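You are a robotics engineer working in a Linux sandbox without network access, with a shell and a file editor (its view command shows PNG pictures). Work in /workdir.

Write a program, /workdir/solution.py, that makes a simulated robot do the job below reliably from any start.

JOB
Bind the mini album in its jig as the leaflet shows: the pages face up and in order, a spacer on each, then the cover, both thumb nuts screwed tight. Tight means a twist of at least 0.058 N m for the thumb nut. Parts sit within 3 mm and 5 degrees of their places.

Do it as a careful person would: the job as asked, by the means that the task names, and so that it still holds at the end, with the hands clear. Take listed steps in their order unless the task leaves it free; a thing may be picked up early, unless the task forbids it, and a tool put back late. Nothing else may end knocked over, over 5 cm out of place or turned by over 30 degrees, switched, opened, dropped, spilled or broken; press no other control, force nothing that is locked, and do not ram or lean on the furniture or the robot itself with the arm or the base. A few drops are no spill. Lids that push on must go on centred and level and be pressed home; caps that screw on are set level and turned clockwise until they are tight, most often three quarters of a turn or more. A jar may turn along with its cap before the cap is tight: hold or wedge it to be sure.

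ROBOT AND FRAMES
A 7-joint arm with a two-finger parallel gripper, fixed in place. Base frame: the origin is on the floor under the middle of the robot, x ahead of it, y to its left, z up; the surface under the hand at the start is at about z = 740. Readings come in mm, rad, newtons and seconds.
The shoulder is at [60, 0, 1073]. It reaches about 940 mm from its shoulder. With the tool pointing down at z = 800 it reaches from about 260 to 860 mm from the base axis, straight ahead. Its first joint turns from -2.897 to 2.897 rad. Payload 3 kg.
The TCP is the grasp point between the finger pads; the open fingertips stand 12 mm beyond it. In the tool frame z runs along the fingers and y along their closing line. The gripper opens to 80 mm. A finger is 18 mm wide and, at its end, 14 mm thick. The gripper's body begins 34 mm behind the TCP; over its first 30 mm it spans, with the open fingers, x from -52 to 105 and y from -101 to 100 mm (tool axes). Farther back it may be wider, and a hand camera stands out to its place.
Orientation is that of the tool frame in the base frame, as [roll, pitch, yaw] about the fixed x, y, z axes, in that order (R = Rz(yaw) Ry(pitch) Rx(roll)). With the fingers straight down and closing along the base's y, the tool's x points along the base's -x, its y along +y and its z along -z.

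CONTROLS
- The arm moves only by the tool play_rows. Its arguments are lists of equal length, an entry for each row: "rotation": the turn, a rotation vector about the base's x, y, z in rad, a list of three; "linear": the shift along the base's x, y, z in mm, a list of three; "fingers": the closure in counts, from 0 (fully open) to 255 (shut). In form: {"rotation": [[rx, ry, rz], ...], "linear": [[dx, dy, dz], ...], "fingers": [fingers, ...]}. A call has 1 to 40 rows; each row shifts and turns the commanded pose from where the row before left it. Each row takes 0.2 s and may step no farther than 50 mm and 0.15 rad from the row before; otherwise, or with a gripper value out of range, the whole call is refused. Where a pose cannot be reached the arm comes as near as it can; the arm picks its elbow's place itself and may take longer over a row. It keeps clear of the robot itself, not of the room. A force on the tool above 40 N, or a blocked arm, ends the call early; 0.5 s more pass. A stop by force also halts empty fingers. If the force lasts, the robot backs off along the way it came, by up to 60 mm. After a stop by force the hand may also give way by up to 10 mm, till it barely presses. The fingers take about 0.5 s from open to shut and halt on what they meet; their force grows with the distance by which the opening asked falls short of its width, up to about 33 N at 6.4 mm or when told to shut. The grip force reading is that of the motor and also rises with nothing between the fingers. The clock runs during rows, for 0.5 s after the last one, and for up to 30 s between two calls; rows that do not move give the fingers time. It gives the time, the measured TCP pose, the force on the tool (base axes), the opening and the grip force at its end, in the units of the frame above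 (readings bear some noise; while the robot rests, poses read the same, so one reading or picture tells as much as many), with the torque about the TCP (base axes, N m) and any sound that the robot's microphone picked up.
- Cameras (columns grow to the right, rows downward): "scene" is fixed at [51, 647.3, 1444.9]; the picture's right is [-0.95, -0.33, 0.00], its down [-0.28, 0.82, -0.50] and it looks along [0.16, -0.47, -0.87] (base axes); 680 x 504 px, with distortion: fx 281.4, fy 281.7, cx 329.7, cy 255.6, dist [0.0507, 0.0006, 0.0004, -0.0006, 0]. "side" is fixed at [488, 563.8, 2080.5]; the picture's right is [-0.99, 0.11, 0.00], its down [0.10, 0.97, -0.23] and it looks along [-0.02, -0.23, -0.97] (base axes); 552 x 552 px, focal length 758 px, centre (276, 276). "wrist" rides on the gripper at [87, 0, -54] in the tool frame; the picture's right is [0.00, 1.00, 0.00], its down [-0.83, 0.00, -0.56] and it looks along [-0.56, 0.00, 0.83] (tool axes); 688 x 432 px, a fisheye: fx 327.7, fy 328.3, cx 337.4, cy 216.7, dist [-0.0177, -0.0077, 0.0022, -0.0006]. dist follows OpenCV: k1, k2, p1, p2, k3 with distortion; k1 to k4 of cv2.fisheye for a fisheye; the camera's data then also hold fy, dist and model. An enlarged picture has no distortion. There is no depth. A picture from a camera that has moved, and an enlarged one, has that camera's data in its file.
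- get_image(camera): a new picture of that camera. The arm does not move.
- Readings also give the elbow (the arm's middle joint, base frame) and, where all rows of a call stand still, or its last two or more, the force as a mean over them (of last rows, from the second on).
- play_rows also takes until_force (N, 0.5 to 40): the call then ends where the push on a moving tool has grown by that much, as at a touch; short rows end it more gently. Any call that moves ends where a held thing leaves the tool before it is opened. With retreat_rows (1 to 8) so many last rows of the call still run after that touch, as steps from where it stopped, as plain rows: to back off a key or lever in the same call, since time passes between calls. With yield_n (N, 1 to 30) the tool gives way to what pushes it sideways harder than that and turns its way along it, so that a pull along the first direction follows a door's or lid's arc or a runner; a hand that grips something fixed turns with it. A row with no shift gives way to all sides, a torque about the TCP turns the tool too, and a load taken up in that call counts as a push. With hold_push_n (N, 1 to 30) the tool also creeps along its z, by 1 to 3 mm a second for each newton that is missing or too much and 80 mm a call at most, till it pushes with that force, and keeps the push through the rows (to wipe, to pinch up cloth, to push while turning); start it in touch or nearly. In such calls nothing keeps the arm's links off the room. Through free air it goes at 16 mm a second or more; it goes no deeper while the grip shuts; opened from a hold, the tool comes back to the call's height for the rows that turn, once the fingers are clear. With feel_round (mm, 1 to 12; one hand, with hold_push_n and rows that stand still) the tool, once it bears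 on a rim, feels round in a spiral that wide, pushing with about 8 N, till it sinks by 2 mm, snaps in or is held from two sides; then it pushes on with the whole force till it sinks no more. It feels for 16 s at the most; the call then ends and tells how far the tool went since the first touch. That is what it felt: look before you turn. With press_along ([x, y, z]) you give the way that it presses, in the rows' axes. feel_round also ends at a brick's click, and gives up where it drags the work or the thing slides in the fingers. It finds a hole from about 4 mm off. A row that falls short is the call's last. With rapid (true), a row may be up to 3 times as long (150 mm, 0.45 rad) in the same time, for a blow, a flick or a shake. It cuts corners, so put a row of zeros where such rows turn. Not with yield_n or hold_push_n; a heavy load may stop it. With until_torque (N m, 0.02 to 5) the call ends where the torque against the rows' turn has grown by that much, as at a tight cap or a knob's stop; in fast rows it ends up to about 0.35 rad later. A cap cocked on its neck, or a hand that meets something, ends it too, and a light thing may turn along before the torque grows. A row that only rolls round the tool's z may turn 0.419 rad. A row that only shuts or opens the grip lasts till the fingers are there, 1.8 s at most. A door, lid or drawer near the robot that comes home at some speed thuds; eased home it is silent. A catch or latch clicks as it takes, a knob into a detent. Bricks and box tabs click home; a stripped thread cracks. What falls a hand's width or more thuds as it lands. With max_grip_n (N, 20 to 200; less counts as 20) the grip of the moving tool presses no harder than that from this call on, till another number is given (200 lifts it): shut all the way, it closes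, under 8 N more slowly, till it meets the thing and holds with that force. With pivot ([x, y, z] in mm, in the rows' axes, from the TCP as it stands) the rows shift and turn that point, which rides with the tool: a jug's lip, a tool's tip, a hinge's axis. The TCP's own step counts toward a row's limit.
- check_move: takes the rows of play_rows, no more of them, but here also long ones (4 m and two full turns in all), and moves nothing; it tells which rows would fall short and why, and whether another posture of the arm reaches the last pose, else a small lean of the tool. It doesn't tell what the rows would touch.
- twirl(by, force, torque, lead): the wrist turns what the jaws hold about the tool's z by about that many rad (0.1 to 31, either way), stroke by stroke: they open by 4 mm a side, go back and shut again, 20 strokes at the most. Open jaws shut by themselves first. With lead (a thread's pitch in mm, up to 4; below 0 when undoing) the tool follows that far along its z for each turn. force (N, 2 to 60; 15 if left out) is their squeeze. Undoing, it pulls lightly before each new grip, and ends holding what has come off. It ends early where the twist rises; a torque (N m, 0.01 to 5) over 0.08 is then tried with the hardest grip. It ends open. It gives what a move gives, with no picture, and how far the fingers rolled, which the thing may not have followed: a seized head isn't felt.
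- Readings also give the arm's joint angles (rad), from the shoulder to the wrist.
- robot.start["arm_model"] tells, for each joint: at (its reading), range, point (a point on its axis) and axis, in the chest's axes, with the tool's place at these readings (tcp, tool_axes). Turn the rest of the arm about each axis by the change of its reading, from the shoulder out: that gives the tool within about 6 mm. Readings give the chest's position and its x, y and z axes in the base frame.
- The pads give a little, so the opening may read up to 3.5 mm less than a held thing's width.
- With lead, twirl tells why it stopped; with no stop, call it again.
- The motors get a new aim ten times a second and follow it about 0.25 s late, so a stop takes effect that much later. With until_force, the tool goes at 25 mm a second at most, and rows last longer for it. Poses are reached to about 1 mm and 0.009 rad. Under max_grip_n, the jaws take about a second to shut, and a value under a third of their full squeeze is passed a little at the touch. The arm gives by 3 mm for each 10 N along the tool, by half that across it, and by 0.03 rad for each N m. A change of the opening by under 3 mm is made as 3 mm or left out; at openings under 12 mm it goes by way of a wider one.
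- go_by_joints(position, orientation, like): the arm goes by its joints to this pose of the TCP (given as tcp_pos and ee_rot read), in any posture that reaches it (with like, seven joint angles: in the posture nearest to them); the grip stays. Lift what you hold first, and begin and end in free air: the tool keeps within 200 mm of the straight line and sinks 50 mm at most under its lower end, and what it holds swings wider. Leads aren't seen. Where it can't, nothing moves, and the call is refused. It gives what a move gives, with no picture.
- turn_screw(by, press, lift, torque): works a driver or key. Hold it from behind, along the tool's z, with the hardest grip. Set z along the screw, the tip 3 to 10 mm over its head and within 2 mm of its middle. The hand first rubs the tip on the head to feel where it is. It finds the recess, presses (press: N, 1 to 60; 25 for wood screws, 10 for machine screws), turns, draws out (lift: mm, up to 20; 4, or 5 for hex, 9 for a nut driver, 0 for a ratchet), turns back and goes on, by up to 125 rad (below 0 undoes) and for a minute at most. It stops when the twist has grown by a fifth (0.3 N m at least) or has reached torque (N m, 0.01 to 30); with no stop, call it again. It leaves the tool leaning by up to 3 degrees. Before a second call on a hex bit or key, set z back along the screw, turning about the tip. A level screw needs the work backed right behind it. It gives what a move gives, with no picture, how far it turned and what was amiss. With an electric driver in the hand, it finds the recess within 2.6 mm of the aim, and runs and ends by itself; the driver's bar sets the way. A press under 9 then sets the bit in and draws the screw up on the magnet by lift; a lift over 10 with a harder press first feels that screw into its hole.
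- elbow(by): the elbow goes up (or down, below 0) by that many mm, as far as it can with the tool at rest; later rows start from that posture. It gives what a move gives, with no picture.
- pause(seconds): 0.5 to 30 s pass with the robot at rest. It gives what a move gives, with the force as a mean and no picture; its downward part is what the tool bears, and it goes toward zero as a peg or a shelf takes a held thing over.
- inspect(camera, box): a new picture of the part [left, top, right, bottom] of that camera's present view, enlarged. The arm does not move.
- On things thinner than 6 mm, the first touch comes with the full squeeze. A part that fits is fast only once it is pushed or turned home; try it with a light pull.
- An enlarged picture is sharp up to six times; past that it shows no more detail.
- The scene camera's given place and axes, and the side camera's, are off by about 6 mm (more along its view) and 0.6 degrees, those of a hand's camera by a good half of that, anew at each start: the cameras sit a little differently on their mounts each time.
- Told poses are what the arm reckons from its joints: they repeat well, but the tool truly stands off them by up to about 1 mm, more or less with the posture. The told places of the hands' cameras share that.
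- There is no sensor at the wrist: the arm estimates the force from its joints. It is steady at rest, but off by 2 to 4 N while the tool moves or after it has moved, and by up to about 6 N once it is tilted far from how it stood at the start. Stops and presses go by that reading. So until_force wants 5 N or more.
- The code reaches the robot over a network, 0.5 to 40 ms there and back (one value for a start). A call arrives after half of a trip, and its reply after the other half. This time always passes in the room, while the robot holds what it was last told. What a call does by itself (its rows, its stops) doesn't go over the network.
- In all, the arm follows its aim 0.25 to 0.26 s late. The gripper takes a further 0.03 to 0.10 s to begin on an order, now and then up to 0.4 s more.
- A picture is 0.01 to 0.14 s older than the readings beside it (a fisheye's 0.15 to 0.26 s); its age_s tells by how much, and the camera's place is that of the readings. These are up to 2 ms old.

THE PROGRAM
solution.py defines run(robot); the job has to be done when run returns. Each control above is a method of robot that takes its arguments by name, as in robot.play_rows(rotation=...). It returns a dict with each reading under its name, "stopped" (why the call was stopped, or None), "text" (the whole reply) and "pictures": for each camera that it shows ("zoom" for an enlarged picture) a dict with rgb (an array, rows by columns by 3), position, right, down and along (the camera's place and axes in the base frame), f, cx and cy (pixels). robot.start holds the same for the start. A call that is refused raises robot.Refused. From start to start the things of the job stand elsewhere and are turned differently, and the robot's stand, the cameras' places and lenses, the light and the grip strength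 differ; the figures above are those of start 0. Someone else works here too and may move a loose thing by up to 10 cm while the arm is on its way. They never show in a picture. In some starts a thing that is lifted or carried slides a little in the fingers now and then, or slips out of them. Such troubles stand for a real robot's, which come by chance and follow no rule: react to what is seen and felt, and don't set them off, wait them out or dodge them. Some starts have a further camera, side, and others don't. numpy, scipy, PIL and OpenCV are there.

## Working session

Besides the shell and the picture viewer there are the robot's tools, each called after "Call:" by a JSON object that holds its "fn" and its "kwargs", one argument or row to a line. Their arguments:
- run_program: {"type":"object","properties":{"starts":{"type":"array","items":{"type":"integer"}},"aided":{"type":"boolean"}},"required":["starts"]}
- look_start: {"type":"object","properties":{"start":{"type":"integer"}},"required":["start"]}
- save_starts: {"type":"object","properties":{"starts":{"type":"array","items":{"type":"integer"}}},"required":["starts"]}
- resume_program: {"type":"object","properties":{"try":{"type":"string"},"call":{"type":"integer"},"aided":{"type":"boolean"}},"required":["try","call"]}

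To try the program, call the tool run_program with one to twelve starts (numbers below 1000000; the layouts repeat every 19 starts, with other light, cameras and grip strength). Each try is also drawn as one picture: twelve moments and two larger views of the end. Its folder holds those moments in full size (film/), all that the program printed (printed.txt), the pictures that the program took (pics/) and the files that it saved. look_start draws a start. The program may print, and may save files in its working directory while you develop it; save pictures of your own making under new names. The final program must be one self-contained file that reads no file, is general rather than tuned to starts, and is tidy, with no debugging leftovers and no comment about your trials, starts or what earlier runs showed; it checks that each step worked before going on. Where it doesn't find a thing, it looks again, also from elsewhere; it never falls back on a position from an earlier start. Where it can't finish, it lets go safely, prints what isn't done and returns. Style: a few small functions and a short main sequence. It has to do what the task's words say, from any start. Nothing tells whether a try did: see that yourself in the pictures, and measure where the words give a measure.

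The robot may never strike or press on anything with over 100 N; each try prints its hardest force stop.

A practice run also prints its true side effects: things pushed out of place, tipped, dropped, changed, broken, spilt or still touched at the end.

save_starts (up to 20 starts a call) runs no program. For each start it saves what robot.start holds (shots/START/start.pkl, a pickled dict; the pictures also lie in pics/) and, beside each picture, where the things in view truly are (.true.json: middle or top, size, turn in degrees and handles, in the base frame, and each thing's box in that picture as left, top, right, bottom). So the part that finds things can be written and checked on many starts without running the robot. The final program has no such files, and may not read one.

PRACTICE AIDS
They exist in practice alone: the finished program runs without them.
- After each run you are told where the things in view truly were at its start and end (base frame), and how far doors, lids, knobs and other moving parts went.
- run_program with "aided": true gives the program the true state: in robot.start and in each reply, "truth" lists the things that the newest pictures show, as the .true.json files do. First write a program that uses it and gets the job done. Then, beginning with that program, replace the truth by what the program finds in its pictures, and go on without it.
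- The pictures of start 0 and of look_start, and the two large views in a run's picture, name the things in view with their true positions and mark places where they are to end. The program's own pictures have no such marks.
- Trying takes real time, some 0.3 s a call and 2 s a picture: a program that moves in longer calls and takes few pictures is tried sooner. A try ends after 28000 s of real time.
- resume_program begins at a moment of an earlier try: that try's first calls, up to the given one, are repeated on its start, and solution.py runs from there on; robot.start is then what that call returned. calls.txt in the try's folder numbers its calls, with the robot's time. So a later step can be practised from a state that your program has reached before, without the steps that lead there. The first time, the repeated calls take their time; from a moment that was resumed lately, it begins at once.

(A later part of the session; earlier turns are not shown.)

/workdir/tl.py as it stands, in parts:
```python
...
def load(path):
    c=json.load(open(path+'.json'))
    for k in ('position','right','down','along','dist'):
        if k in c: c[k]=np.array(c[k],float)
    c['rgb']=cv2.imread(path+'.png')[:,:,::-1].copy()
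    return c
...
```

```bash
cd /workdir; cat > vis.py <<'E'
from collections import namedtuple

import cv2
import numpy as np
from scipy.ndimage import gaussian_filter1d
from scipy.optimize import least_squares
from scipy.spatial.transform import Rotation

UP = np.array([0.0, 0.0, 1.0])


def pose(position=(0, 0, 0), turn=(0, 0, 0)):
    """A 4 x 4 pose from a position and a rotation vector."""
    matrix = np.eye(4)
    matrix[:3, :3] = Rotation.from_rotvec(turn).as_matrix()
    matrix[:3, 3] = position
    return matrix


def level(position, yaw):
    return pose(position, yaw * UP)


def nudged(frame, change):
    return frame @ pose(change[:3], change[3:])


def carry(frame, points):
    return np.asarray(points, float) @ frame[:3, :3].T + frame[:3, 3]


def yaw_of(frame):
    return np.arctan2(frame[1, 0], frame[0, 0])


def tilt_of(frame):
    return np.arccos(min(1.0, abs(frame[2, 2])))


inverse = np.linalg.inv


def box_edge(left, right, low, high, step=2.0, corner=4.0):
    """Points along a rectangle's straight sides: rows of x, y and the outward normal."""
    xs, ys = np.arange(left + corner, right - corner, step), np.arange(low + corner, high - corner, step / 2)
    xs, ys = xs + (left + right - xs[0] - xs[-1]) / 2, ys + (low + high - ys[0] - ys[-1]) / 2
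    return [np.array([(x, low, 0, -1) for x in xs]), np.array([(x, high, 0, 1) for x in xs]),
            np.array([(left, y, -1, 0) for y in ys]), np.array([(right, y, 1, 0) for y in ys])]


def ring_edge(x, y, radius, count=24):
    angles = np.arange(count) * 2 * np.pi / count
    normals = np.c_[np.cos(angles), np.sin(angles)]
    return [np.c_[(x, y) + radius * normals, normals]]


def inward(edges):
    return [edge * (1, 1, -1, -1) for edge in edges]


Part = namedtuple("Part", "name colour length width thickness wall edges cards")


def holes(y):
    return inward(ring_edge(-45, y, 3.25) + ring_edge(45, y, 3.25))


def flat_part(name, colour, thickness, cards, wall=0, width=58, hole_y=21):
    edges = box_edge(-70, 70, -width / 2, width / 2)
    edges += holes(hole_y) if hole_y is not None else []
    for card in cards:
        edges += inward(box_edge(*card))
    return Part(name, np.array(colour), 140, width, thickness, wall, edges, cards)


CARDS = [(-63, -23, -23, 8), (23, 63, -23, 8)]
HEART = flat_part("heart page", (0.71, 0.07), 2, CARDS)
STAR = flat_part("star page", (0.14, -0.76), 2, CARDS)
LEAF = flat_part("leaf page", (-0.36, -0.25), 2, CARDS)
BUTTERFLY = flat_part("butterfly page", (-0.40, 0.39), 2, CARDS)
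FLOWER = flat_part("flower page", (0.30, 0.19), 2, CARDS)
COVER = flat_part("album cover", (0.27, 0.45), 3, [(-40, 40, -22, 5)])
BACK = flat_part("album back", (0.28, 0.46), 3, [], hole_y=None)
SPACER = flat_part("spacer strip", (0.12, -0.21), 4, [], wall=4, width=16, hole_y=None)
NUT = Part("thumb nut", np.array((0.19, -0.70)), 18, 18, 10.5, 10.5, ring_edge(0, 0, 9, 48), [])


class View:
    """A picture with its camera model. `mount` corrects the camera's told place."""

    def __init__(self, camera, mount=np.eye(4), white=None):
        self.camera, self.mount = camera, mount
        self.told = pose(camera["position"])
        self.told[:3, :3] = np.column_stack([camera["right"], camera["down"], camera["along"]])
        self.rgb = cv2.GaussianBlur(camera["rgb"].astype(np.float32), (0, 0), 0.7) + 8
        pixels = self.rgb[::4, ::4].reshape(-1, 3)
        pale = pixels[(pixels.min(1) > 0.65 * pixels.max(1)) & (pixels.max(1) < 258)]
        self.white = np.median(pale[pale.sum(1) >= np.percentile(pale.sum(1), 60)], 0) if white is None else white

    @property
    def frame(self):
        return self.told @ self.mount

    def project(self, points):
        camera = self.camera
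        x, y, z = np.moveaxis(carry(inverse(self.frame), points), -1, 0)
        k = camera.get("dist", np.zeros(5))
        if camera.get("model") == "fisheye":
            radius = np.hypot(x, y) + 1e-9
            angle = np.minimum(np.arctan2(radius, z), 1.5)
            scale = angle * np.polyval([*k[3::-1], 1], angle ** 2) / radius
            u, v = x * scale, y * scale
        else:
            u, v = np.clip(np.array([x, y]) / np.maximum(z, 1), -2, 2)
            r2 = u * u + v * v
            scale = np.polyval([k[4], k[1], k[0], 1], r2) + 2 * k[2] * v + 2 * k[3] * u
            u, v = u * scale + k[3] * r2, v * scale + k[2] * r2
        return np.stack([camera["cx"] + camera["f"] * u, camera["cy"] + camera.get("fy", camera["f"]) * v], -1) - 0.5

    def sample(self, pixels):
        """White-balanced colours at a 2-D array of pixel positions; white outside the picture."""
        colours = cv2.remap(self.rgb, pixels.astype(np.float32), None, cv2.INTER_LINEAR, borderValue=self.white.tolist())
        return (colours / self.white).astype(np.float32)

    def plan(self, centre, reach, step):
        """The level plane through `centre` as seen from above: its points and their colours."""
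        ticks = np.arange(-reach, reach + step, step)
        x, y = np.meshgrid(ticks, ticks)
        points = centre + np.dstack([x, y, 0 * x])
        return points, self.sample(self.project(points))


def likeness(colours, colour):
    """How much each colour has this hue and saturation (log R/G, log B/G), from 0 to 1."""
    logs = np.log(colours)
    ratio = (logs[..., 0] - logs[..., 1] + 1j * (logs[..., 2] - logs[..., 1])) / complex(*colour)
    strength = np.clip((abs(ratio) - 0.35) / 0.35, 0, 1) * np.clip((2.0 - abs(ratio)) / 0.5, 0, 1)
    return (strength * np.exp(-(np.angle(ratio) / 0.3) ** 4)).astype(np.float32)


def edge_points(part, view, frame):
    """The part's visible edges, in its own frame: points, outward normals and each edge's number."""
    rows = np.vstack(part.edges)
    points, normals = np.c_[rows[:, :2], 0 * rows[:, 0]], np.c_[rows[:, 2:], 0 * rows[:, 0]]
    eye = carry(inverse(frame), view.frame[:3, 3])
    points[((eye - points) * normals).sum(1) > 0, 2] = -part.wall
    return points, normals, np.repeat(np.arange(len(part.edges)), [len(edge) for edge in part.edges])


def match_edges(part, view, frame, reach):
    """Looks across each edge of the part, `reach` mm to both sides, for where its colour ends."""
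    points, normals, numbers = edge_points(part, view, frame)
    pixels = view.project(carry(frame, points))
    along = view.project(carry(frame, points + 0.1 * np.cross(UP, normals))) - pixels
    outward = view.project(carry(frame, points + 0.1 * normals)) - pixels
    across = along[:, ::-1] * (1, -1) / (np.linalg.norm(along, axis=1, keepdims=True) + 1e-9)
    per_mm = 10 * (across * outward).sum(1)
    across *= np.sign(per_mm)[:, None]
    span = np.maximum(reach * abs(per_mm), 2.0)
    offsets = np.arange(-np.ceil(span.max()) - 3, np.ceil(span.max()) + 3.1, 0.5)
    colours = view.sample(pixels[:, None] + offsets[:, None] * across[:, None])
    for number in range(len(part.edges)):
        colours[numbers == number] = gaussian_filter1d(colours[numbers == number], 0.7, axis=0)
    like = likeness(colours, part.colour)
    ending = np.clip(np.roll(like, 4, 1) - np.roll(like, -4, 1), 0, 1) * (abs(offsets) <= span[:, None])
    score = ending * np.linalg.norm(np.gradient(colours, axis=1), axis=2)
    best = np.clip(score.argmax(1), 1, len(offsets) - 2)
    rows = np.arange(len(best))
    before, peak, after = (score[rows, best + k] for k in (-1, 0, 1))
    shift = offsets[best] + 0.25 * (after - before) / np.maximum(2 * peak - before - after, 1e-9)
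    found = (ending[rows, best] > 0.35) & (before > 0) & (after > 0)
    return points[found], (pixels + shift[:, None] * across)[found], across[found]


def misfit(view, frame, matches):
    points, pixels, across = matches
    return ((view.project(carry(frame, points)) - pixels) * across).sum(1)


LYING = np.array([30, 30, 30, 0.01, 0.01, 1])


def fit(part, view, guess, slack=LYING, reaches=(4, 2.5, 1.5, 0.8, 0.5)):
    """The part's pose that best explains the view, and the share of its edges that are seen there."""
    change = np.zeros(6)
    for reach in reaches:
        matches = match_edges(part, view, nudged(guess, change), reach)
        change = least_squares(lambda c: np.r_[misfit(view, nudged(guess, c), matches), c / slack], change,
                               loss="cauchy", f_scale=max(0.7, reach), x_scale=[1, 1, 1, 0.01, 0.01, 0.01],
                               max_nfev=15).x
    frame = nudged(guess, change)
    return frame, np.sum(abs(misfit(view, frame, matches)) < 1.2) / sum(map(len, part.edges))


def calibrate(views, back):
    """The wrist camera's mounting error and the album back's pose, from several views of the back."""
    frames = [fit(BACK, view, back, reaches=(10, 6, 4, 2, 1))[0] for view in views]
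    matches = [match_edges(BACK, view, frame, 0.5) for view, frame in zip(views, frames)]

    def errors(x):
        for view in views:
            view.mount = pose(x[:3], x[3:6])
        return np.concatenate([misfit(view, nudged(back, x[6:]), m) for view, m in zip(views, matches)])

    best = least_squares(errors, np.zeros(12), loss="soft_l1", x_scale=[1, 1, 1, 0.01, 0.01, 0.01] * 2)
    return pose(best.x[:3], best.x[3:6]), nudged(back, best.x[6:]), [np.median(abs(misfit(view, nudged(back, best.x[6:]), m))) for view, m in zip(views, matches)]
E
cat > dbg.py <<'E'
from vis import *
import pickle
np.set_printoptions(suppress=True,precision=2,linewidth=200)
def show(F): return f"{F[:3,3].round(2)} ypr {np.degrees(Rotation.from_matrix(F[:3,:3]).as_euler('ZYX')).round(2)}"
def overlay(part,view,F,reach=0.5,scale=1,im=None):
    if im is None: im=cv2.resize(view.camera['rgb'],None,fx=scale,fy=scale,interpolation=cv2.INTER_CUBIC)
    P,_,_=edge_points(part,view,F)
    for u in view.project(carry(F,P)): cv2.circle(im,tuple(int(x) for x in np.round(((u+.5)*scale-.5)*16)),12,(255,255,255),-1,cv2.LINE_AA,4)
    for u in match_edges(part,view,F,reach)[1]: cv2.circle(im,tuple(int(x) for x in np.round(((u+.5)*scale-.5)*16)),12,(0,255,0),-1,cv2.LINE_AA,4)
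    return im
def save(n,im): cv2.imwrite(n,np.ascontiguousarray(im[:,:,::-1]))
E
cat > t1.py <<'E'
from dbg import *
import time
L=pickle.load(open('runs/003_start0/log.pkl','rb'))
white=View(L[0]['cam']).white
print([View(l['cam']).white.round() for l in L[:20]])
B=level([559,329,759],np.radians(-45))
for name,idx in (('native',range(2,16,2)),('zoom',range(3,16,2))):
    vs=[View(L[i]['cam'],white=white) for i in idx]
    t=time.time(); M,Bk,res=calibrate(vs,B); print(name,show(M),'|',show(Bk),np.array(res),time.time()-t)
    for v in vs:
        F,q=fit(BACK,v,Bk); print('   ',show(F),round(q,2))
pickle.dump((M,white),open('m0.pkl','wb'))
E
python3 t1.py
```

```text
[array([208., 201., 189.], dtype=float32), array([214., 208., 198.], dtype=float32), array([216., 208., 200.], dtype=float32), array([221., 216., 208.], dtype=float32), array([210., 203., 193.], dtype=float32), array([229., 222., 209.], dtype=float32), array([213., 206., 193.], dtype=float32), array([206., 199., 185.], dtype=float32), array([219., 214., 201.], dtype=float32), array([200., 194., 181.], dtype=float32), array([226., 221., 210.], dtype=float32), array([219., 214., 203.], dtype=float32), array([208., 203., 191.], dtype=float32), array([188., 180., 166.], dtype=float32), array([215., 210., 199.], dtype=float32), array([169., 163., 151.], dtype=float32), array([239., 230., 219.], dtype=float32), array([198., 194., 184.], dtype=float32), array([187., 182., 174.], dtype=float32), array([199., 196., 184.], dtype=float32)]
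native [-4.66 -0.83  1.44] ypr [0.07 0.28 0.1 ] | [559.51 328.3  759.25] ypr [-44.92   0.25  -0.21] [0.63 0.76 0.77 0.4  0.6  1.41 3.08] 0.24872064590454102
    [560.06 328.85 758.87] ypr [-44.54   0.75  -0.34] 0.94
    [560.01 328.19 758.59] ypr [-44.57   0.32  -2.32] 0.89
    [559.01 328.71 758.59] ypr [-45.22   0.34  -0.6 ] 0.95
    [559.18 328.32 759.1 ] ypr [-45.03  -0.73   1.16] 0.96
    [559.02 328.22 757.98] ypr [-45.25  -1.02   0.76] 0.95
    [558.49 327.84 758.15] ypr [-44.51  -0.31   0.34] 0.92
    [560.66 328.12 760.77] ypr [-44.69  -0.39   2.39] 0.9
zoom [-4.79 -2.16  1.54] ypr [-0.09  0.27 -0.29] | [559.43 328.22 760.05] ypr [-44.71   0.23   0.47] [2.11 0.85 0.72 0.4  0.87 1.07 2.54] 0.30047607421875
    [560.03 328.74 760.29] ypr [-44.64   0.35   0.73] 0.98
    [559.51 328.27 759.14] ypr [-44.55   0.59  -0.55] 0.89
    [559.14 328.61 759.3 ] ypr [-44.78   0.43   0.55] 0.97
    [559.22 328.27 759.44] ypr [-44.71  -0.5    0.54] 0.94
    [558.96 328.05 758.8 ] ypr [-45.18  -0.91   0.53] 0.97
    [558.8  328.59 759.01] ypr [-44.52  -0.62   0.36] 0.92
    [560.28 327.73 760.6 ] ypr [-44.56  -0.6    0.68] 0.95
```

```bash
cd /workdir; cat > t1.py <<'E'
from dbg import *
L=pickle.load(open('runs/003_start0/log.pkl','rb'))
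M,white=pickle.load(open('m0.pkl','rb'))
B=level([559,329,759],np.radians(-45))
ims=[]
for i in range(2,16):
    v=View(L[i]['cam'],M,white)
    F,q=fit(BACK,v,B,np.array([30,30,30,1,1,1]),reaches=(10,6,4,2,1,0.5,0.5)); m=match_edges(BACK,v,F,0.5)
    print(i,show(F),round(q,2),np.median(abs(misfit(v,F,m))).round(2), L[i]['cam']['position'],L[i]['cam']['age_s'])
    if i in (5,15): ims.append(overlay(BACK,v,F))
save('v/a.png',np.hstack(ims))
E
python3 t1.py
```

```text
2 [560.32 328.7  758.65] ypr [-44.35   0.8   -0.  ] 0.94 0.18 [497.3 268.  922.2] 0.206
3 [560.04 328.73 760.29] ypr [-44.63   0.36   0.73] 0.98 0.09 [497.3 268.  922.1] 0.203
4 [560.29 328.19 758.35] ypr [-44.45   0.71  -2.52] 0.89 0.23 [621.2 267.5 882.3] 0.196
5 [559.51 328.28 759.14] ypr [-44.55   0.6   -0.58] 0.89 0.06 [621.3 267.4 882.3] 0.193
6 [559.   328.57 758.73] ypr [-45.06   0.32  -0.28] 0.95 0.24 [523.2 292.6 936.9] 0.199
7 [559.14 328.61 759.29] ypr [-44.78   0.45   0.56] 0.97 0.09 [523.2 292.6 936.9] 0.196
8 [558.94 328.38 759.42] ypr [-44.76  -0.98   1.91] 0.96 0.13 [530.7 387.  927.5] 0.189
9 [559.22 328.27 759.44] ypr [-44.71  -0.5    0.55] 0.94 0.04 [530.8 387.  927.4] 0.185
10 [558.88 328.2  757.95] ypr [-45.26  -1.54   0.93] 0.95 0.13 [501.9 358.2 927.3] 0.178
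11 [558.95 328.05 758.78] ypr [-45.18  -0.93   0.55] 0.97 0.05 [501.8 358.1 927.2] 0.208
12 [558.31 327.74 757.91] ypr [-44.38  -0.73   0.38] 0.92 0.11 [497.8 390.2 902.4] 0.192
13 [558.81 328.59 759.01] ypr [-44.52  -0.62   0.34] 0.92 0.07 [497.8 390.3 902.5] 0.198
14 [560.35 328.25 760.54] ypr [-44.57  -0.79   2.31] 0.9 0.2 [499.  390.7 867.7] 0.191
15 [560.28 327.72 760.6 ] ypr [-44.56  -0.6    0.74] 0.95 0.09 [498.9 390.6 867.5] 0.198
```

View /workdir/v/a.png

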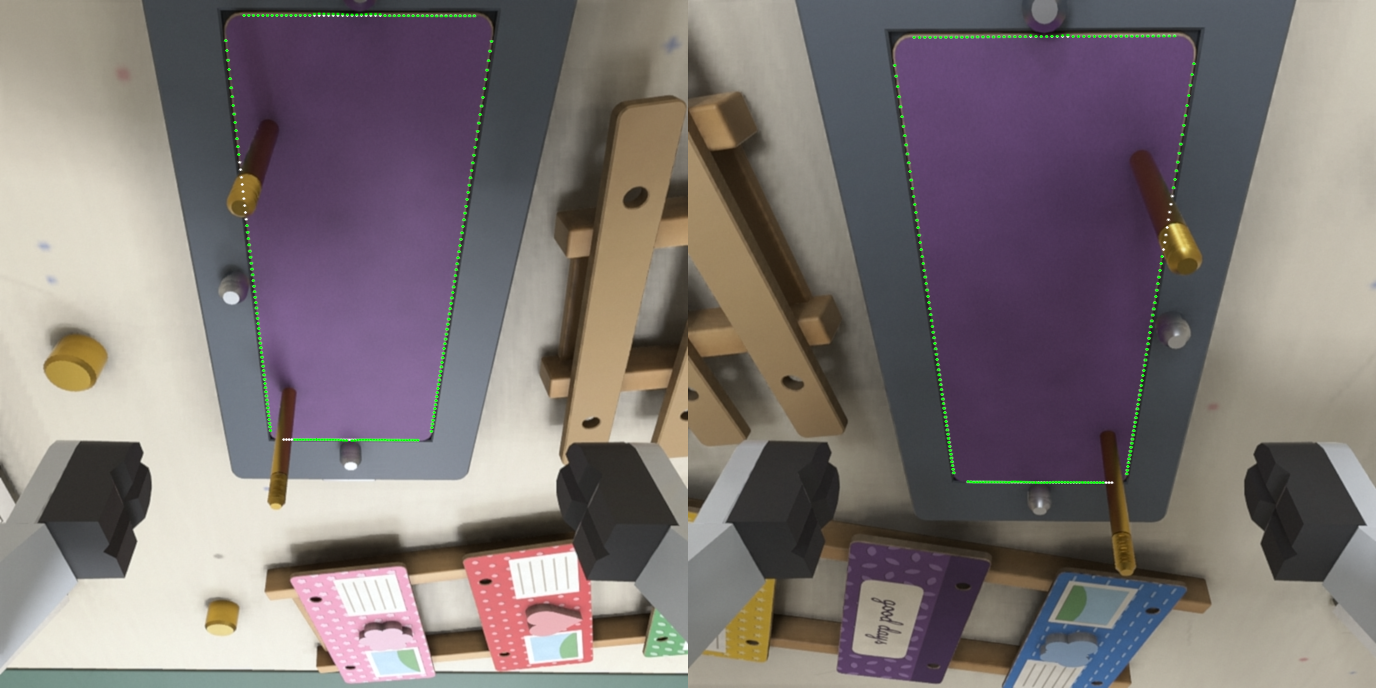

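```bash
cd /workdir; cat >> vis.py <<'E'


def stencil(part, yaw, step):
    """A filter that gives 1 where the part's colour fills the part's shape and nothing around it."""
    ticks = np.arange(-1, 1.001, 1 / np.ceil((np.hypot(part.length, part.width) / 2 + 8) / step))
    ticks = ticks * (len(ticks) // 2) * step
    spot = (ticks[None] + 1j * ticks[:, None]) * np.exp(-1j * yaw)
    x, y = spot.real, spot.imag
    outside = abs(spot) - 9 if part is NUT else np.maximum(abs(x) - part.length / 2, abs(y) - part.width / 2)
    for left, right, low, high in part.cards:
        outside[(x > left) & (x < right) & (y > low) & (y < high)] = 3
    own, other = outside < 0, (outside > 1) & (outside < 7)
    return (own / own.sum() - other / other.sum()).astype(np.float32)


def search(part, view, centre, reach, step=2.0, count=1):
    """The best places for the part, lying level at the height of `centre`: (score, pose), best first."""
    points, colours = view.plan(centre, reach, step)
    like = likeness(colours, part.colour)
    yaws = [0.0] if part is NUT else np.radians(np.arange(0, 360 if part.cards else 180, 4))
    scores = np.array([cv2.filter2D(like, -1, stencil(part, yaw, step), borderType=cv2.BORDER_CONSTANT) for yaw in yaws])
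    best, found = scores.max(0), []
    for _ in range(count):
        row, column = np.unravel_index(best.argmax(), best.shape)
        place = level(points[row, column], yaws[scores[:, row, column].argmax()])
        found.append((best[row, column], place))
        x, y, _ = np.moveaxis(carry(inverse(place), points), -1, 0)
        best[(abs(x) < part.length * 0.7) & (abs(y) < part.width * 0.7)] = -1
    return found
E
cat > t2.py <<'E'
from dbg import *
import json,time,sys
for s in range(19):
    st=pickle.load(open(f'shots/{s}/start.pkl','rb'))['pictures']
    T={}
    for c in st:
        for t in json.load(open(f'shots/{s}/pics/000_{c}.true.json'))['things']: T[t['name'],tuple(t['centre'])]=t
    v=View(st['scene']); t0=time.time()
    r=search(BACK,v,np.array([250,0,759]),700,4,3); out=f"{s:2d} back "+' '.join(f'{a:.2f}' for a,_ in r)+f" {r[0][1][:2,3]} {np.degrees(yaw_of(r[0][1])):.0f}"
    c=r[0][1][:3,3].copy(); c[2]=754
    for p,n in ((HEART,1),(STAR,1),(LEAF,1),(BUTTERFLY,1),(FLOWER,1),(COVER,1),(SPACER,5),(NUT,2)):
        r=search(p,v,c,400,3,n+1); out+=f' |{p.name[:3]}'
        for a,F in r[:n]:
            d=[(np.linalg.norm(F[:2,3]-t['centre'][:2]),t) for t in T.values() if t['name']==p.name]
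            e,t=min(d,key=lambda x:x[0]); ye=(np.degrees(yaw_of(F))-t['yaw']+180)%360-180
            out+=f' {a:.2f}'+('!' if e>20 or (p.cards and abs(ye)>10) else '')
        out+=f'({r[-1][0]:.2f})'
    print(out.replace('0.','.'),round(time.time()-t0,1))
E
python3 t2.py
```

```text
 0 back .94 .43 .43 [558. 332.] 136 |hea .70(.28) |sta .61(.32) |lea .65(.27) |but .57(.29) |flo .76(.30) |alb .61(.46) |spa .65 .65 .60 .57 .56(.47) |thu .74 .70(.58) 3.5
 1 back .90 .53 .25 [594. 296.] 136 |hea .78(.30) |sta .63(.35) |lea .73(.23) |but .65(.26) |flo .79(.36) |alb .73(.51) |spa .58 .58 .54 .53 .51(.50) |thu .86 .83(.56) 3.5
 2 back .91 .48 .34 [534. 292.] 136 |hea .76(.25) |sta .55(.36) |lea .69(.25) |but .60(.29) |flo .78(.23) |alb .67(.46) |spa .68 .65 .60 .60 .60(.43) |thu .73 .72(.60) 3.6
 3 back .88 .50 .21 [222. 52.] 0 |hea .75(.32) |sta .62(.36) |lea .70(.27) |but .68(.27) |flo .81(.26) |alb .69(.44) |spa .55 .49 .47! .47 .45!(.45) |thu .80 .78(.51) 3.5
 4 back .91 .57 .24 [53. 296.] 136 |hea .78(.27) |sta .68(.40) |lea .71(.26) |but .70(.34) |flo .84(.24) |alb .79(.51) |spa .58 .53! .51 .50! .47(.44) |thu .83 .81(.56) 3.4
 5 back .91 .52 .25 [446. 368.] 136 |hea .77(.29) |sta .68(.32) |lea .74(.27) |but .67(.25) |flo .85(.25) |alb .72(.48) |spa .66 .62 .61 .61 .59(.46) |thu .72 .68(.57) 3.4
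 6 back .92 .52 .26 [ 298. -452.] 44 |hea .64(.29) |sta .68(.37) |lea .65(.22) |but .70(.21) |flo .72(.25) |alb .73(.47) |spa .66 .62 .58 .56 .53(.44) |thu .79 .56!(.56) 3.4
 7 back .94 .53 .26 [454. 372.] 136 |hea .68(.35) |sta .71(.33) |lea .67(.28) |but .69(.19) |flo .63(.22) |alb .73(.46) |spa .68 .66 .60 .59 .55(.45) |thu .83 .68(.54) 3.4
 8 back .94 .48 .46 [642. 34.] 136 |hea .73(.31) |sta .54(.36) |lea .69(.25) |but .61(.30) |flo .77(.33) |alb .68(.45) |spa .58 .53 .52! .50 .50(.48) |thu .70 .58!(.49) 3.3
 9 back .83 .23 .22 [ 262. -476.] 44 |hea .54(.30) |sta .34(.18) |lea .58(.26) |but .31(.18) |flo .40(.29) |alb .36!(.26) |spa .65! .55! .52! .51! .48!(.41) |thu .41! .32!(.32) 3.4
10 back .87 .42 .29 [ 53. -172.] 88 |hea .72(.26) |sta .53(.30) |lea .69(.22) |but .57(.28) |flo .76(.26) |alb .59(.38) |spa .55 .52 .47! .47! .46!(.43) |thu .79 .76(.56) 3.4
11 back .84 .44 .30 [ 542. -232.] 88 |hea .74(.27) |sta .51(.33) |lea .70(.27) |but .54!(.25) |flo .77(.27) |alb .63!(.41) |spa .55! .54 .54 .47! .44(.44) |thu .55 .55!(.49) 3.4
12 back .90 .55 .25 [454. 36.] 136 |hea .80(.30) |sta .71(.32) |lea .72(.23) |but .65(.31) |flo .82(.27) |alb .75(.46) |spa .67 .61 .61 .60 .59(.49) |thu .79 .60!(.49) 3.4
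13 back .90 .50 .24 [45. 372.] 136 |hea .75(.30) |sta .67!(.26) |lea .68(.29) |but .67(.23) |flo .78(.26) |alb .70(.46) |spa .73 .61! .59 .56 .54(.50) |thu .90 .89(.58) 3.5
14 back .94 .48 .28 [554. 264.] 136 |hea .79(.27) |sta .60(.28) |lea .72(.25) |but .61(.34) |flo .84(.30) |alb .67(.49) |spa .65 .64 .61 .59 .58(.47) |thu .87 .61(.59) 3.5
15 back .87 .24 .22 [ 298. -456.] 44 |hea .61(.32) |sta .43(.27) |lea .66(.29) |but .32(.19) |flo .63(.32) |alb .42!(.26) |spa .70! .66! .61! .59! .54!(.52) |thu .44! .40!(.38) 3.5
16 back .93 .44 .43 [622. 332.] 136 |hea .75(.25) |sta .56(.35) |lea .66(.29) |but .59(.26) |flo .76(.33) |alb .62(.47) |spa .67 .64 .59 .59 .57(.54) |thu .77 .75!(.61) 3.5
17 back .94 .47 .26 [558. 396.] 136 |hea .71(.33) |sta .64(.35) |lea .71(.31) |but .62(.31) |flo .80(.32) |alb .66(.47) |spa .66 .66 .63 .61 .61(.53) |thu .62 .61!(.55) 3.4
18 back .89 .49 .44 [558. 32.] 136 |hea .79(.32) |sta .56(.34) |lea .74(.26) |but .63(.25) |flo .85(.25) |alb .68(.47) |spa .59 .59 .56 .52 .51(.46) |thu .82 .58!(.51) 3.4
```

```bash
cd /workdir; cat > t3.py <<'E'
from dbg import *
L=pickle.load(open('runs/003_start0/log.pkl','rb'))
M,white=pickle.load(open('m0.pkl','rb'))
save('v/a.png',np.hstack([L[0]['cam']['rgb'],L[1]['cam']['rgb']]))
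for i in (0,1):
    v=View(L[i]['cam'],M); out=''
    for p,n in ((BACK,1),(HEART,1),(STAR,1),(LEAF,1),(BUTTERFLY,1),(FLOWER,1),(COVER,1),(SPACER,5),(NUT,2)):
        r=search(p,v,np.array([530,300,754]),380,2.5,n+2)
        for a,F in r:
            G,q=fit(p,v,F); print(p.name,f'{a:.2f} {q:.2f}',G[:3,3].round(1),round(np.degrees(yaw_of(G)),1),end=' | ')
        print()
E
python3 t3.py
```

```text
album back 0.97 0.95 [556.8 329.3 758.6] 134.9 | album back 0.61 0.92 [648.8 149.  748.6] 120.8 | album back 0.27 0.33 [557.6 388.7 753.6] 45.2 | 
heart page 0.75 1.00 [328.3 411.  758.3] -28.3 | heart page 0.29 0.16 [347.6 448.1 757.3] 151.6 | heart page 0.16 0.12 [311.  375.9 759.1] -25.4 | 
star page 0.77 0.89 [568.6 105.5 755. ] -62.8 | star page 0.27 0.24 [603.6 120.3 748. ] 117.1 | star page 0.19 0.12 [534.6  86.4 749.5] -65.2 | 
leaf page 0.69 0.97 [282.3 334.1 756.3] -31.2 | leaf page 0.26 0.17 [306.1 367.9 757.7] 143.4 | leaf page 0.18 0.12 [261.4 298.6 757.9] -31.7 | 
butterfly page 0.70 0.89 [724.2 195.  753.7] -56.8 | butterfly page 0.26 0.20 [760.5 214.5 746.3] 122.6 | butterfly page 0.15 0.12 [694.8 171.9 748.4] -54.2 | 
flower page 0.77 0.93 [373.2 489.  757.9] -32.1 | flower page 0.35 0.21 [391.3 531.8 739. ] 147.4 | flower page 0.18 0.11 [351.1 447.2 759.1] -25.3 | 
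album cover 0.83 0.93 [647.9 149.4 750.8] -59.0 | album cover 0.51 0.57 [556.7 329.3 758.8] -45.2 | album cover 0.35 0.10 [608.7 240.6 758.1] 103.7 | 
spacer strip 0.86 0.85 [405.6 174.1 754.1] 143.7 | spacer strip 0.82 0.83 [487.2 284.5 755.8] 143.5 | spacer strip 0.81 0.84 [425.9 201.7 753.7] 143.7 | spacer strip 0.80 0.86 [466.7 257.  755.5] 143.6 | spacer strip 0.80 0.84 [445.9 229.6 752.9] 143.8 | spacer strip 0.43 0.43 [549.   47.7 592.3] 116.7 | spacer strip 0.42 0.37 [486.4 226.3 690.3] 53.7 | 
thumb nut 0.91 1.00 [594.2 431.9 750.2] 16.7 | thumb nut 0.57 0.56 [595.6  85.2 802.3] -0.1 | thumb nut 0.54 0.33 [541.1 107.6 752.5] 11.3 | thumb nut 0.52 0.52 [548.8 176.4 809.8] 0.1 | 
album back 0.95 0.92 [560.8 331.8 757.2] 134.8 | album back 0.60 0.91 [652.7 150.5 748.1] 120.6 | album back 0.27 0.27 [562.2 274.6 753.7] 44.8 | 
heart page 0.75 1.00 [331.9 413.4 757.1] -28.5 | heart page 0.27 0.16 [351.2 451.3 755.1] 151.7 | heart page 0.17 0.12 [313.5 379.6 755.5] -26.0 | 
star page 0.79 0.89 [571.6 107.3 752.3] -63.0 | star page 0.35 0.24 [606.6 122.8 747.6] 116.8 | star page 0.18 0.16 [539.6  89.  747.6] -63.2 | 
leaf page 0.57 0.61 [285.1 337.6 752.4] -31.4 | leaf page 0.29 0.16 [309.8 370.6 755.8] 143.0 | leaf page 0.10 0.05 [392.3 316.2 743.9] 148.5 | 
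butterfly page 0.73 1.00 [727.9 196.3 753.4] -57.1 | butterfly page 0.30 0.27 [842.2 640.9 746.7] -67.7 | butterfly page 0.25 0.21 [765.6 216.9 748.8] 119.7 | 
flower page 0.77 0.93 [377.1 490.6 758.4] -32.4 | flower page 0.33 0.25 [394.5 534.5 743.9] 149.4 | flower page 0.19 0.09 [354.8 456.4 757.4] -32.2 | 
album cover 0.82 0.93 [651.4 151.  750.3] -59.3 | album cover 0.50 0.62 [560.8 331.8 757.4] -45.2 | album cover 0.34 0.18 [594.5 244.8 749. ] -57.8 | 
spacer strip 0.84 0.82 [490.7 287.5 753.9] 143.3 | spacer strip 0.81 0.83 [449.8 232.3 754. ] 143.5 | spacer strip 0.81 0.84 [470.4 259.5 754.3] 143.5 | spacer strip 0.43 0.51 [547.6  85.5 703.1] 123.1 | spacer strip 0.39 0.45 [491.4 222.8 583.2] 53.6 | spacer strip 0.36 0.33 [300.6 439.3 763.9] 60.0 | spacer strip 0.35 0.44 [691.  100.8 721.8] 29.0 | 
thumb nut 0.90 1.00 [597.6 433.1 752.6] 14.0 | thumb nut 0.82 1.00 [435.2 552.5 757.2] 12.9 | thumb nut 0.73 1.00 [765.2 514.5 760.9] 25.0 | thumb nut 0.56 0.58 [603.   75.9 780.1] -0.0 | 
```

View /workdir/v/a.png

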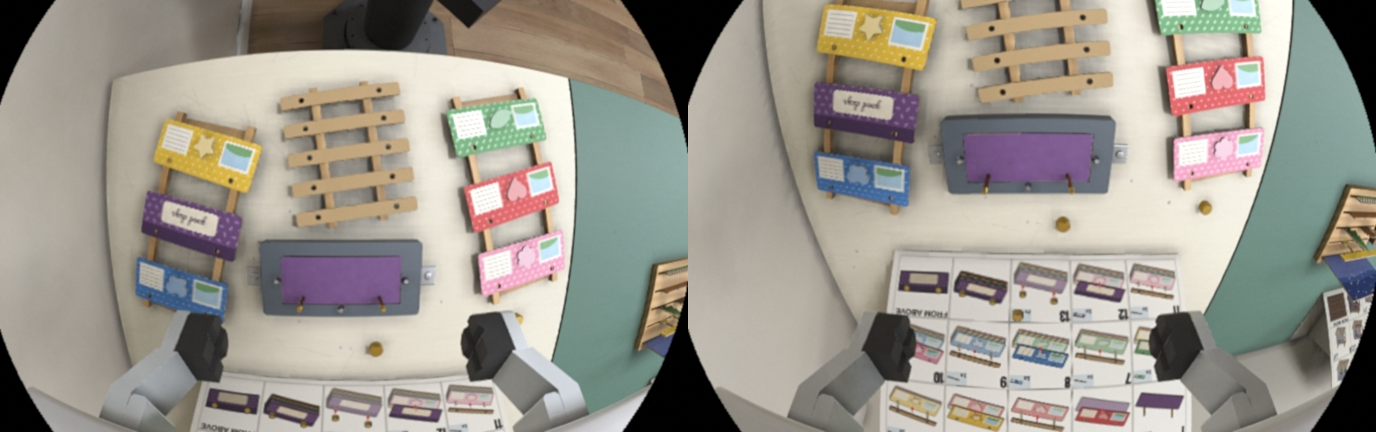

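```bash
cd /workdir; cat > arm.py <<'E'


def hand_over(frame, offset=(0, 0, 0)):
    """The tool pose with the fingers pointing at the face of `frame` and closing along its y."""
    return frame @ pose(offset, (0, np.pi, 0))


class Arm:
    """Keeps track of the commanded pose, the fingers and the wrist camera's mounting error."""

    def __init__(self, robot):
        self.robot, self.reading = robot, robot.start
        self.aim, self.fingers, self.mount = self.tool, 0, np.eye(4)

    @property
    def tool(self):
        return pose(self.reading["tcp_pos"], Rotation.from_euler("xyz", self.reading["ee_rot"]).as_rotvec())

    def play(self, poses, **options):
        """One row for each pose. The robot rounds rows, so what is rounded off goes into the next."""
        for first in range(0, len(poses), 40):
            shifts, turns = [], []
            for target in poses[first:first + 40]:
                shifts.append(np.round(target[:3, 3] - self.aim[:3, 3], 1))
                turns.append(np.round(Rotation.from_matrix(target[:3, :3] @ self.aim[:3, :3].T).as_rotvec(), 3))
                position = self.aim[:3, 3] + shifts[-1]
                self.aim = pose(turn=turns[-1]) @ self.aim
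                self.aim[:3, 3] = position
            self.reading = self.robot.play_rows(rotation=np.array(turns).tolist(), linear=np.array(shifts).tolist(),
                                                fingers=[self.fingers] * len(turns), **options)
            if self.reading["stopped"]:
                self.aim = self.tool
                return False
        return True

    def move(self, *targets, step=35, rest=0, **options):
        poses, start = [], self.aim
        for target in targets:
            poses += path(start, target, step)
            start = target
        return self.play(poses + [start] * rest, **options)

    def look(self, box=None):
        if box is None:
            return View(self.robot.get_image(camera="wrist")["pictures"]["wrist"], self.mount)
        return View(self.robot.inspect(camera="wrist", box=box)["pictures"]["zoom"], self.mount)


def wrap(angle):
    return (angle + np.pi) % (2 * np.pi) - np.pi


def wrist_twist(tool):
    """About how far the last joint stands from the middle of its range at this tool pose."""
    return wrap(yaw_of(tool) + np.pi - np.arctan2(tool[1, 3], tool[0, 3] - 60) - np.pi / 4)


def path(start, end, step):
    """Poses along a straight line, turning the way that stays within the wrist's range."""
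    shift = end[:3, 3] - start[:3, 3]
    spin = wrap(yaw_of(end) - yaw_of(start))
    spin += 2 * np.pi * np.round((wrist_twist(end) - wrist_twist(start) - spin) / (2 * np.pi))
    lean = Rotation.from_matrix((pose(turn=spin * UP) @ start)[:3, :3].T @ end[:3, :3]).as_rotvec()
    count = int(np.ceil(max(np.linalg.norm(shift) / step, (abs(spin) + np.linalg.norm(lean)) / 0.14, 1)))
    poses = []
    for part in np.arange(1, count + 1) / count:
        poses.append(pose(turn=part * spin * UP) @ start @ pose(turn=part * lean))
        poses[-1][:3, 3] = start[:3, 3] + part * shift
    return poses
E
cat vis.py arm.py > solution.py; cat >> solution.py <<'E'

import pickle
LOG=[]
def log(arm,tag,v):
    LOG.append(dict(tag=tag,cam=v.camera,tool=arm.tool,aim=arm.aim.copy(),q=arm.reading['joint angles']))
    print(tag,(arm.tool[:3,3]-arm.aim[:3,3]).round(1),(Rotation.from_matrix(arm.tool[:3,:3]@arm.aim[:3,:3].T).as_rotvec()*1000).round(),arm.reading['stopped'] or '')
    return v
BOX=[184,70,494,420]
def run(robot):
    arm=Arm(robot)
    s,B=search(BACK,View(robot.start['pictures']['scene']),np.array([250,0,759]),700,4)[0]
    if B[:3,1]@B[:3,3]<0: B=B@pose(turn=np.pi*UP)
    Q=B@pose(turn=np.pi/2*UP)
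    arm.move(hand_over(Q,(-40,0,290))@pose(turn=(0,0.5,0)),rest=2)
    v=log(arm,'over',arm.look())
    s,F=search(BACK,v,B[:3,3],100)[0]; F,q=fit(BACK,v,F)
    if F[:3,1]@F[:3,3]<0: F=F@pose(turn=np.pi*UP)
    B=level([*F[:2,3],759],yaw_of(F)); Q=B@pose(turn=np.pi/2*UP)
    arm.move(hand_over(Q,(-20,0,290)),rest=2); log(arm,'over',arm.look())
    for dy,tx,ty,z in ((np.pi/2,0,0,111),(np.pi,0,0,71),(np.pi/2,0,0.5,91),(0,0.4,0.4,91),(0,-0.4,0.4,91),(0,0,0,91),(0,0,0,56)):
        arm.move(hand_over(B@pose(turn=dy*UP),(0,0,z))@pose(turn=(tx,ty,0)))
        log(arm,'quick',arm.look(BOX))
        arm.move(arm.aim,rest=3)
        log(arm,'cal',arm.look(BOX))
    log(arm,'native',arm.look())
    arm.move(hand_over(B,(0,0,150)))
    pickle.dump((B,LOG),open('log.pkl','wb'))
E
```

```text
(no output)
```

Call:
{"fn": "run_program", "kwargs": {
  "starts": [0,3,9,11]
}}

```text
start 0: the program ran to its end; ended at 32 s after 34 calls; force stops 0; side effects: none; picture: runs/006_start0/film.png
truly, at the start (base frame, mm): heart page middle [331.0, 414.0, 755.0], turned -29.0 degrees; spacer strip middle [408.0, 176.0, 754.0], turned -37.0 degrees; star page middle [570.0, 105.0, 755.0], turned -64.0 degrees; spacer strip middle [428.0, 204.0, 754.0], turned -37.0 degrees; leaf page middle [285.0, 337.0, 755.0], turned -32.0 degrees; spacer strip middle [449.0, 231.0, 754.0], turned -37.0 degrees; butterfly page middle [726.0, 193.0, 755.0], turned -58.0 degrees; spacer strip middle [469.0, 258.0, 754.0], turned -37.0 degrees; flower page middle [377.0, 491.0, 755.0], turned -33.0 degrees; spacer strip middle [489.0, 285.0, 754.0], turned -37.0 degrees; album cover middle [648.0, 149.0, 753.0], turned -60.0 degrees; thumb nut middle [436.0, 554.0, 746.0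], turned 18.0 degrees; thumb nut middle [597.0, 430.0, 746.0], turned 108.0 degrees; spacer rest middle [449.0, 231.0, 746.0], turned -37.0 degrees; album back middle [559.0, 329.0, 778.0], turned -45.0 degrees; page rest middle [648.0, 149.0, 746.0], turned -61.0 degrees
truly, at the end (base frame, mm): heart page middle [331.0, 414.0, 755.0], turned -29.0 degrees; spacer strip middle [408.0, 176.0, 754.0], turned -37.0 degrees; star page middle [570.0, 105.0, 755.0], turned -64.0 degrees; spacer strip middle [428.0, 204.0, 754.0], turned -37.0 degrees; leaf page middle [285.0, 337.0, 755.0], turned -32.0 degrees; spacer strip middle [449.0, 231.0, 754.0], turned -37.0 degrees; butterfly page middle [726.0, 193.0, 755.0], turned -58.0 degrees; spacer strip middle [469.0, 258.0, 754.0], turned -37.0 degrees; flower page middle [377.0, 491.0, 755.0], turned -33.0 degrees; spacer strip middle [489.0, 285.0, 754.0], turned -37.0 degrees; album cover middle [648.0, 149.0, 753.0], turned -60.0 degrees; thumb nut middle [436.0, 554.0, 746.0], turned 18.0 degrees; thumb nut middle [597.0, 430.0, 746.0], turned 108.0 degrees; album back middle [559.0, 329.0, 778.0], turned -45.0 degrees; spacer rest middle [449.0, 231.0, 746.0], turned -37.0 degrees; leaflet middle [723.0, 513.0, 873.0], turned -46.0 degrees
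over [-0.   0.3 -0.1] [-1.  1. -3.] 
over [-0.2 -0.3 -0.6] [-0.  3. -6.] 
quick [ 0.3 -0.4 -0.1] [-0.  3. -4.] 
cal [ 0.1 -0.3 -0.3] [-0.  3. -4.] 
quick [ 0.7 -0.3 -0.6] [3. 4. 2.] 
cal [ 0.4 -0.2 -0.5] [ 3.  4. -3.] 
quick [ 0.5 -0.4 -0.4] [-3.  2. -5.] 
cal [ 0.2 -0.1 -0.3] [-3.  2. -3.] 
quick [ 0.2 -0.5 -0.2] [ 1. -1. -2.] 
cal [ 0.1 -0.3 -0.3] [ 2. -2. -1.] 
quick [ 0.3 -0.1  0. ] [-2. -2. -1.] 
cal [ 0.5 -0.2 -0.1] [-5. -1. -1.] 
quick [ 0.7 -0.4 -0.2] [-1. -2. -4.] 
cal [ 0.1 -0.1 -0.1] [ 1. -2. -3.] 
quick [ 0.4 -0.4  0.4] [ 2. -3. -3.] 
cal [0.2 0.1 0. ] [ 1. -2. -3.] 
native [0.2 0.1 0. ] [ 1. -2. -3.]

start 3: the program ran to its end; ended at 34 s after 34 calls; force stops 0; side effects: none; picture: runs/006_start3/film.png
truly, at the start (base frame, mm): heart page middle [-13.0, 483.0, 755.0], turned 13.0 degrees; spacer strip middle [180.0, 317.0, 754.0], turned -17.0 degrees; star page middle [411.0, 399.0, 755.0], turned -12.0 degrees; spacer strip middle [190.0, 350.0, 754.0], turned -17.0 degrees; leaf page middle [4.0, 395.0, 755.0], turned 10.0 degrees; spacer strip middle [200.0, 382.0, 754.0], turned -17.0 degrees; butterfly page middle [439.0, 577.0, 755.0], turned -6.0 degrees; spacer strip middle [210.0, 415.0, 754.0], turned -17.0 degrees; flower page middle [-30.0, 572.0, 755.0], turned 9.0 degrees; spacer strip middle [219.0, 448.0, 754.0], turned -17.0 degrees; album cover middle [425.0, 488.0, 753.0], turned -8.0 degrees; thumb nut middle [106.0, 447.0, 746.0], turned 7.0 degrees; thumb nut middle [230.0, 586.0, 746.0], turned -69.0 degrees; spacer rest middle [200.0, 382.0, 746.0], turned -17.0 degrees; album back middle [213.0, 528.0, 778.0], turned 0.0 degrees; page rest middle [-13.0, 483.0, 746.0], turned 11.0 degrees
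truly, at the end (base frame, mm): heart page middle [-13.0, 483.0, 755.0], turned 13.0 degrees; spacer strip middle [180.0, 317.0, 754.0], turned -17.0 degrees; star page middle [411.0, 399.0, 755.0], turned -12.0 degrees; spacer strip middle [190.0, 350.0, 754.0], turned -17.0 degrees; leaf page middle [4.0, 395.0, 755.0], turned 10.0 degrees; spacer strip middle [200.0, 382.0, 754.0], turned -17.0 degrees; butterfly page middle [439.0, 577.0, 755.0], turned -6.0 degrees; spacer strip middle [210.0, 415.0, 754.0], turned -17.0 degrees; flower page middle [-30.0, 572.0, 755.0], turned 9.0 degrees; spacer strip middle [219.0, 448.0, 754.0], turned -17.0 degrees; album cover middle [425.0, 488.0, 753.0], turned -8.0 degrees; thumb nut middle [106.0, 447.0, 746.0], turned 7.0 degrees; thumb nut middle [230.0, 586.0, 746.0], turned -69.0 degrees; album back middle [213.0, 528.0, 778.0], turned 0.0 degrees; spacer rest middle [200.0, 382.0, 746.0], turned -17.0 degrees; leaflet middle [179.0, 758.0, 873.0], turned 4.0 degrees
over [-0.1  0.3  0.5] [3. 1. 4.] 
over [0.2 0.3 0.1] [0. 0. 2.] 
quick [-0.  -0.4 -0.3] [ 0. -1.  1.] 
cal [-0.1 -0.7 -0.1] [0. 0. 2.] 
quick [0.2 0.  0.1] [1. 0. 2.] 
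cal [-0.  -0.2 -0.1] [1. 1. 2.] 
quick [-0.9  0.2 -0. ] [0. 3. 0.] 
cal [-0.7  0.2 -0.1] [1. 3. 4.] 
quick [-0.4 -0.2 -0. ] [ 2. -1.  2.] 
cal [-0.4  0.  -0. ] [3. 0. 3.] 
quick [ 0.1 -0.2  0.1] [ 1. -5. -3.] 
cal [ 0.1 -0.3 -0.1] [-3. -3. -1.] 
quick [-0.1 -0.4  0.4] [-6. -0. -3.] 
cal [-0.2  0.1 -0.1] [-4. -0. -1.] 
quick [-0.5  0.5 -0.4] [-2. -0. -1.] 
cal [-0.5  0.1 -0.3] [-4. -0. -1.] 
native [-0.5  0.1 -0.3] [-4. -0. -1.]

start 9: the program ran to its end; ended at 32 s after 34 calls; force stops 0; side effects: none; picture: runs/006_start9/film.png
truly, at the start (base frame, mm): heart page middle [355.0, -269.0, 755.0], turned -121.0 degrees; spacer strip middle [127.0, -330.0, 754.0], turned -145.0 degrees; star page middle [-30.0, -481.0, 755.0], turned -141.0 degrees; spacer strip middle [146.0, -358.0, 754.0], turned -145.0 degrees; leaf page middle [279.0, -220.0, 755.0], turned -124.0 degrees; spacer strip middle [166.0, -386.0, 754.0], turned -145.0 degrees; butterfly page middle [92.0, -614.0, 755.0], turned -135.0 degrees; spacer strip middle [185.0, -414.0, 754.0], turned -145.0 degrees; flower page middle [430.0, -317.0, 755.0], turned -125.0 degrees; spacer strip middle [204.0, -442.0, 754.0], turned -145.0 degrees; album cover middle [31.0, -548.0, 753.0], turned -137.0 degrees; thumb nut middle [277.0, -560.0, 746.0], turned -158.0 degrees; thumb nut middle [229.0, -668.0, 746.0], turned 22.0 degrees; page rest middle [355.0, -269.0, 746.0], turned -123.0 degrees; album back middle [258.0, -489.0, 778.0], turned -135.0 degrees; spacer rest middle [166.0, -386.0, 746.0], turned -145.0 degrees
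truly, at the end (base frame, mm): heart page middle [355.0, -269.0, 755.0], turned -121.0 degrees; spacer strip middle [127.0, -330.0, 754.0], turned -145.0 degrees; star page middle [-30.0, -481.0, 755.0], turned -141.0 degrees; spacer strip middle [146.0, -358.0, 754.0], turned -145.0 degrees; leaf page middle [279.0, -220.0, 755.0], turned -124.0 degrees; spacer strip middle [166.0, -386.0, 754.0], turned -145.0 degrees; butterfly page middle [92.0, -614.0, 755.0], turned -135.0 degrees; spacer strip middle [185.0, -414.0, 754.0], turned -145.0 degrees; flower page middle [430.0, -317.0, 755.0], turned -125.0 degrees; spacer strip middle [204.0, -442.0, 754.0], turned -145.0 degrees; album cover middle [31.0, -548.0, 753.0], turned -137.0 degrees; thumb nut middle [277.0, -560.0, 746.0], turned -158.0 degrees; thumb nut middle [229.0, -668.0, 746.0], turned 22.0 degrees; album back middle [258.0, -489.0, 778.0], turned -135.0 degrees; spacer rest middle [166.0, -386.0, 746.0], turned -145.0 degrees; leaflet middle [509.0, -590.0, 873.0], turned -131.0 degrees
over [-0.1  0.3 -0.2] [-0. -1.  3.] 
over [-0.1  0.5  0.1] [-1.  3.  1.] 
quick [-0.1  0.1 -0.3] [-1.  3.  1.] 
cal [-0.1  0.2 -0.3] [-1.  3.  1.] 
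quick [ 0.2 -0.2 -0.4] [-1.  3.  1.] 
cal [ 0.3 -0.3 -0.4] [-1.  3. -4.] 
quick [-0.1  0.1  0.4] [-3. -2.  3.] 
cal [-0.1  0.3 -0.1] [-2. -1.  1.] 
quick [ 0.4 -0.2 -0.1] [-1.  4. -3.] 
cal [ 0.4 -0.2 -0. ] [-2.  3. -2.] 
quick [-0.1 -0.3  0.5] [-5. -2. -5.] 
cal [-0.1 -0.2  0.3] [-2.  0. -4.] 
quick [-0.1 -0.6  0.6] [-3.  3. -3.] 
cal [ 0.1 -0.5  0.5] [-3.  0. -1.] 
quick [ 0.  -0.2 -0.6] [-4. -1. -2.] 
cal [ 0.1 -0.1 -0.5] [-3.  0. -2.] 
native [ 0.1 -0.1 -0.5] [-3.  0. -2.]

start 11: the program ran to its end; ended at 32 s after 34 calls; force stops 0; side effects: none; picture: runs/006_start11/film.png
truly, at the start (base frame, mm): heart page middle [408.0, 21.0, 755.0], turned -81.0 degrees; spacer strip middle [313.0, -175.0, 754.0], turned -82.0 degrees; star page middle [321.0, -450.0, 755.0], turned -87.0 degrees; spacer strip middle [347.0, -170.0, 754.0], turned -82.0 degrees; leaf page middle [319.0, 10.0, 755.0], turned -84.0 degrees; spacer strip middle [381.0, -166.0, 754.0], turned -82.0 degrees; butterfly page middle [499.0, -430.0, 755.0], turned -81.0 degrees; spacer strip middle [414.0, -161.0, 754.0], turned -82.0 degrees; flower page middle [497.0, 32.0, 755.0], turned -85.0 degrees; spacer strip middle [448.0, -157.0, 754.0], turned -82.0 degrees; album cover middle [410.0, -440.0, 753.0], turned -83.0 degrees; thumb nut middle [617.0, -265.0, 746.0], turned 136.0 degrees; thumb nut middle [461.0, -276.0, 746.0], turned -70.0 degrees; page rest middle [408.0, 21.0, 746.0], turned -83.0 degrees
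truly, at the end (base frame, mm): heart page middle [408.0, 21.0, 755.0], turned -81.0 degrees; spacer strip middle [313.0, -175.0, 754.0], turned -82.0 degrees; star page middle [321.0, -450.0, 755.0], turned -87.0 degrees; spacer strip middle [347.0, -170.0, 754.0], turned -82.0 degrees; leaf page middle [319.0, 10.0, 755.0], turned -84.0 degrees; spacer strip middle [381.0, -166.0, 754.0], turned -82.0 degrees; butterfly page middle [499.0, -430.0, 755.0], turned -81.0 degrees; spacer strip middle [414.0, -161.0, 754.0], turned -82.0 degrees; flower page middle [497.0, 32.0, 755.0], turned -85.0 degrees; spacer strip middle [448.0, -157.0, 754.0], turned -82.0 degrees; album cover middle [410.0, -440.0, 753.0], turned -83.0 degrees; thumb nut middle [617.0, -265.0, 746.0], turned 136.0 degrees; thumb nut middle [461.0, -276.0, 746.0], turned -70.0 degrees; album back middle [528.0, -213.0, 778.0], turned -90.0 degrees; spacer rest middle [381.0, -166.0, 746.0], turned -82.0 degrees; leaflet middle [790.0, -258.0, 873.0], turned -102.0 degrees
over [-0.2  0.  -0.1] [ 2. -3. -4.] 
over [-0.1  0.2  0. ] [2. 5. 2.] 
quick [-0.2 -0.1  0.3] [ 4. -0.  2.] 
cal [-0.3  0.3  0.3] [ 2. -0.  2.] 
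quick [-0.4  0.  -0. ] [-5.  4.  1.] 
cal [-0.3  0.   0.2] [-6.  4. -2.] 
quick [-0.1  0.4 -0.1] [ 5.  1. -2.] 
cal [-0.1  0.2  0.1] [5. 1. 2.] 
quick [-0.1 -0.2  0.2] [ 2. -0. -1.] 
cal [ 0.  -0.1  0.3] [ 4. -1.  3.] 
quick [-0.2 -0.3  0.5] [-2. -0.  2.] 
cal [-0.1 -0.3  0.5] [-2. -0.  2.] 
quick [-0.4 -0.1  0.4] [ 0. -1. -3.] 
cal [-0.3  0.2  0.2] [ 2. -4. -1.] 
quick [-0.1 -0.4 -0.3] [ 2. -4. -1.] 
cal [-0.2 -0.2  0. ] [ 2. -4. -1.] 
native [-0.2 -0.2  0. ] [ 2. -4. -1.]
```

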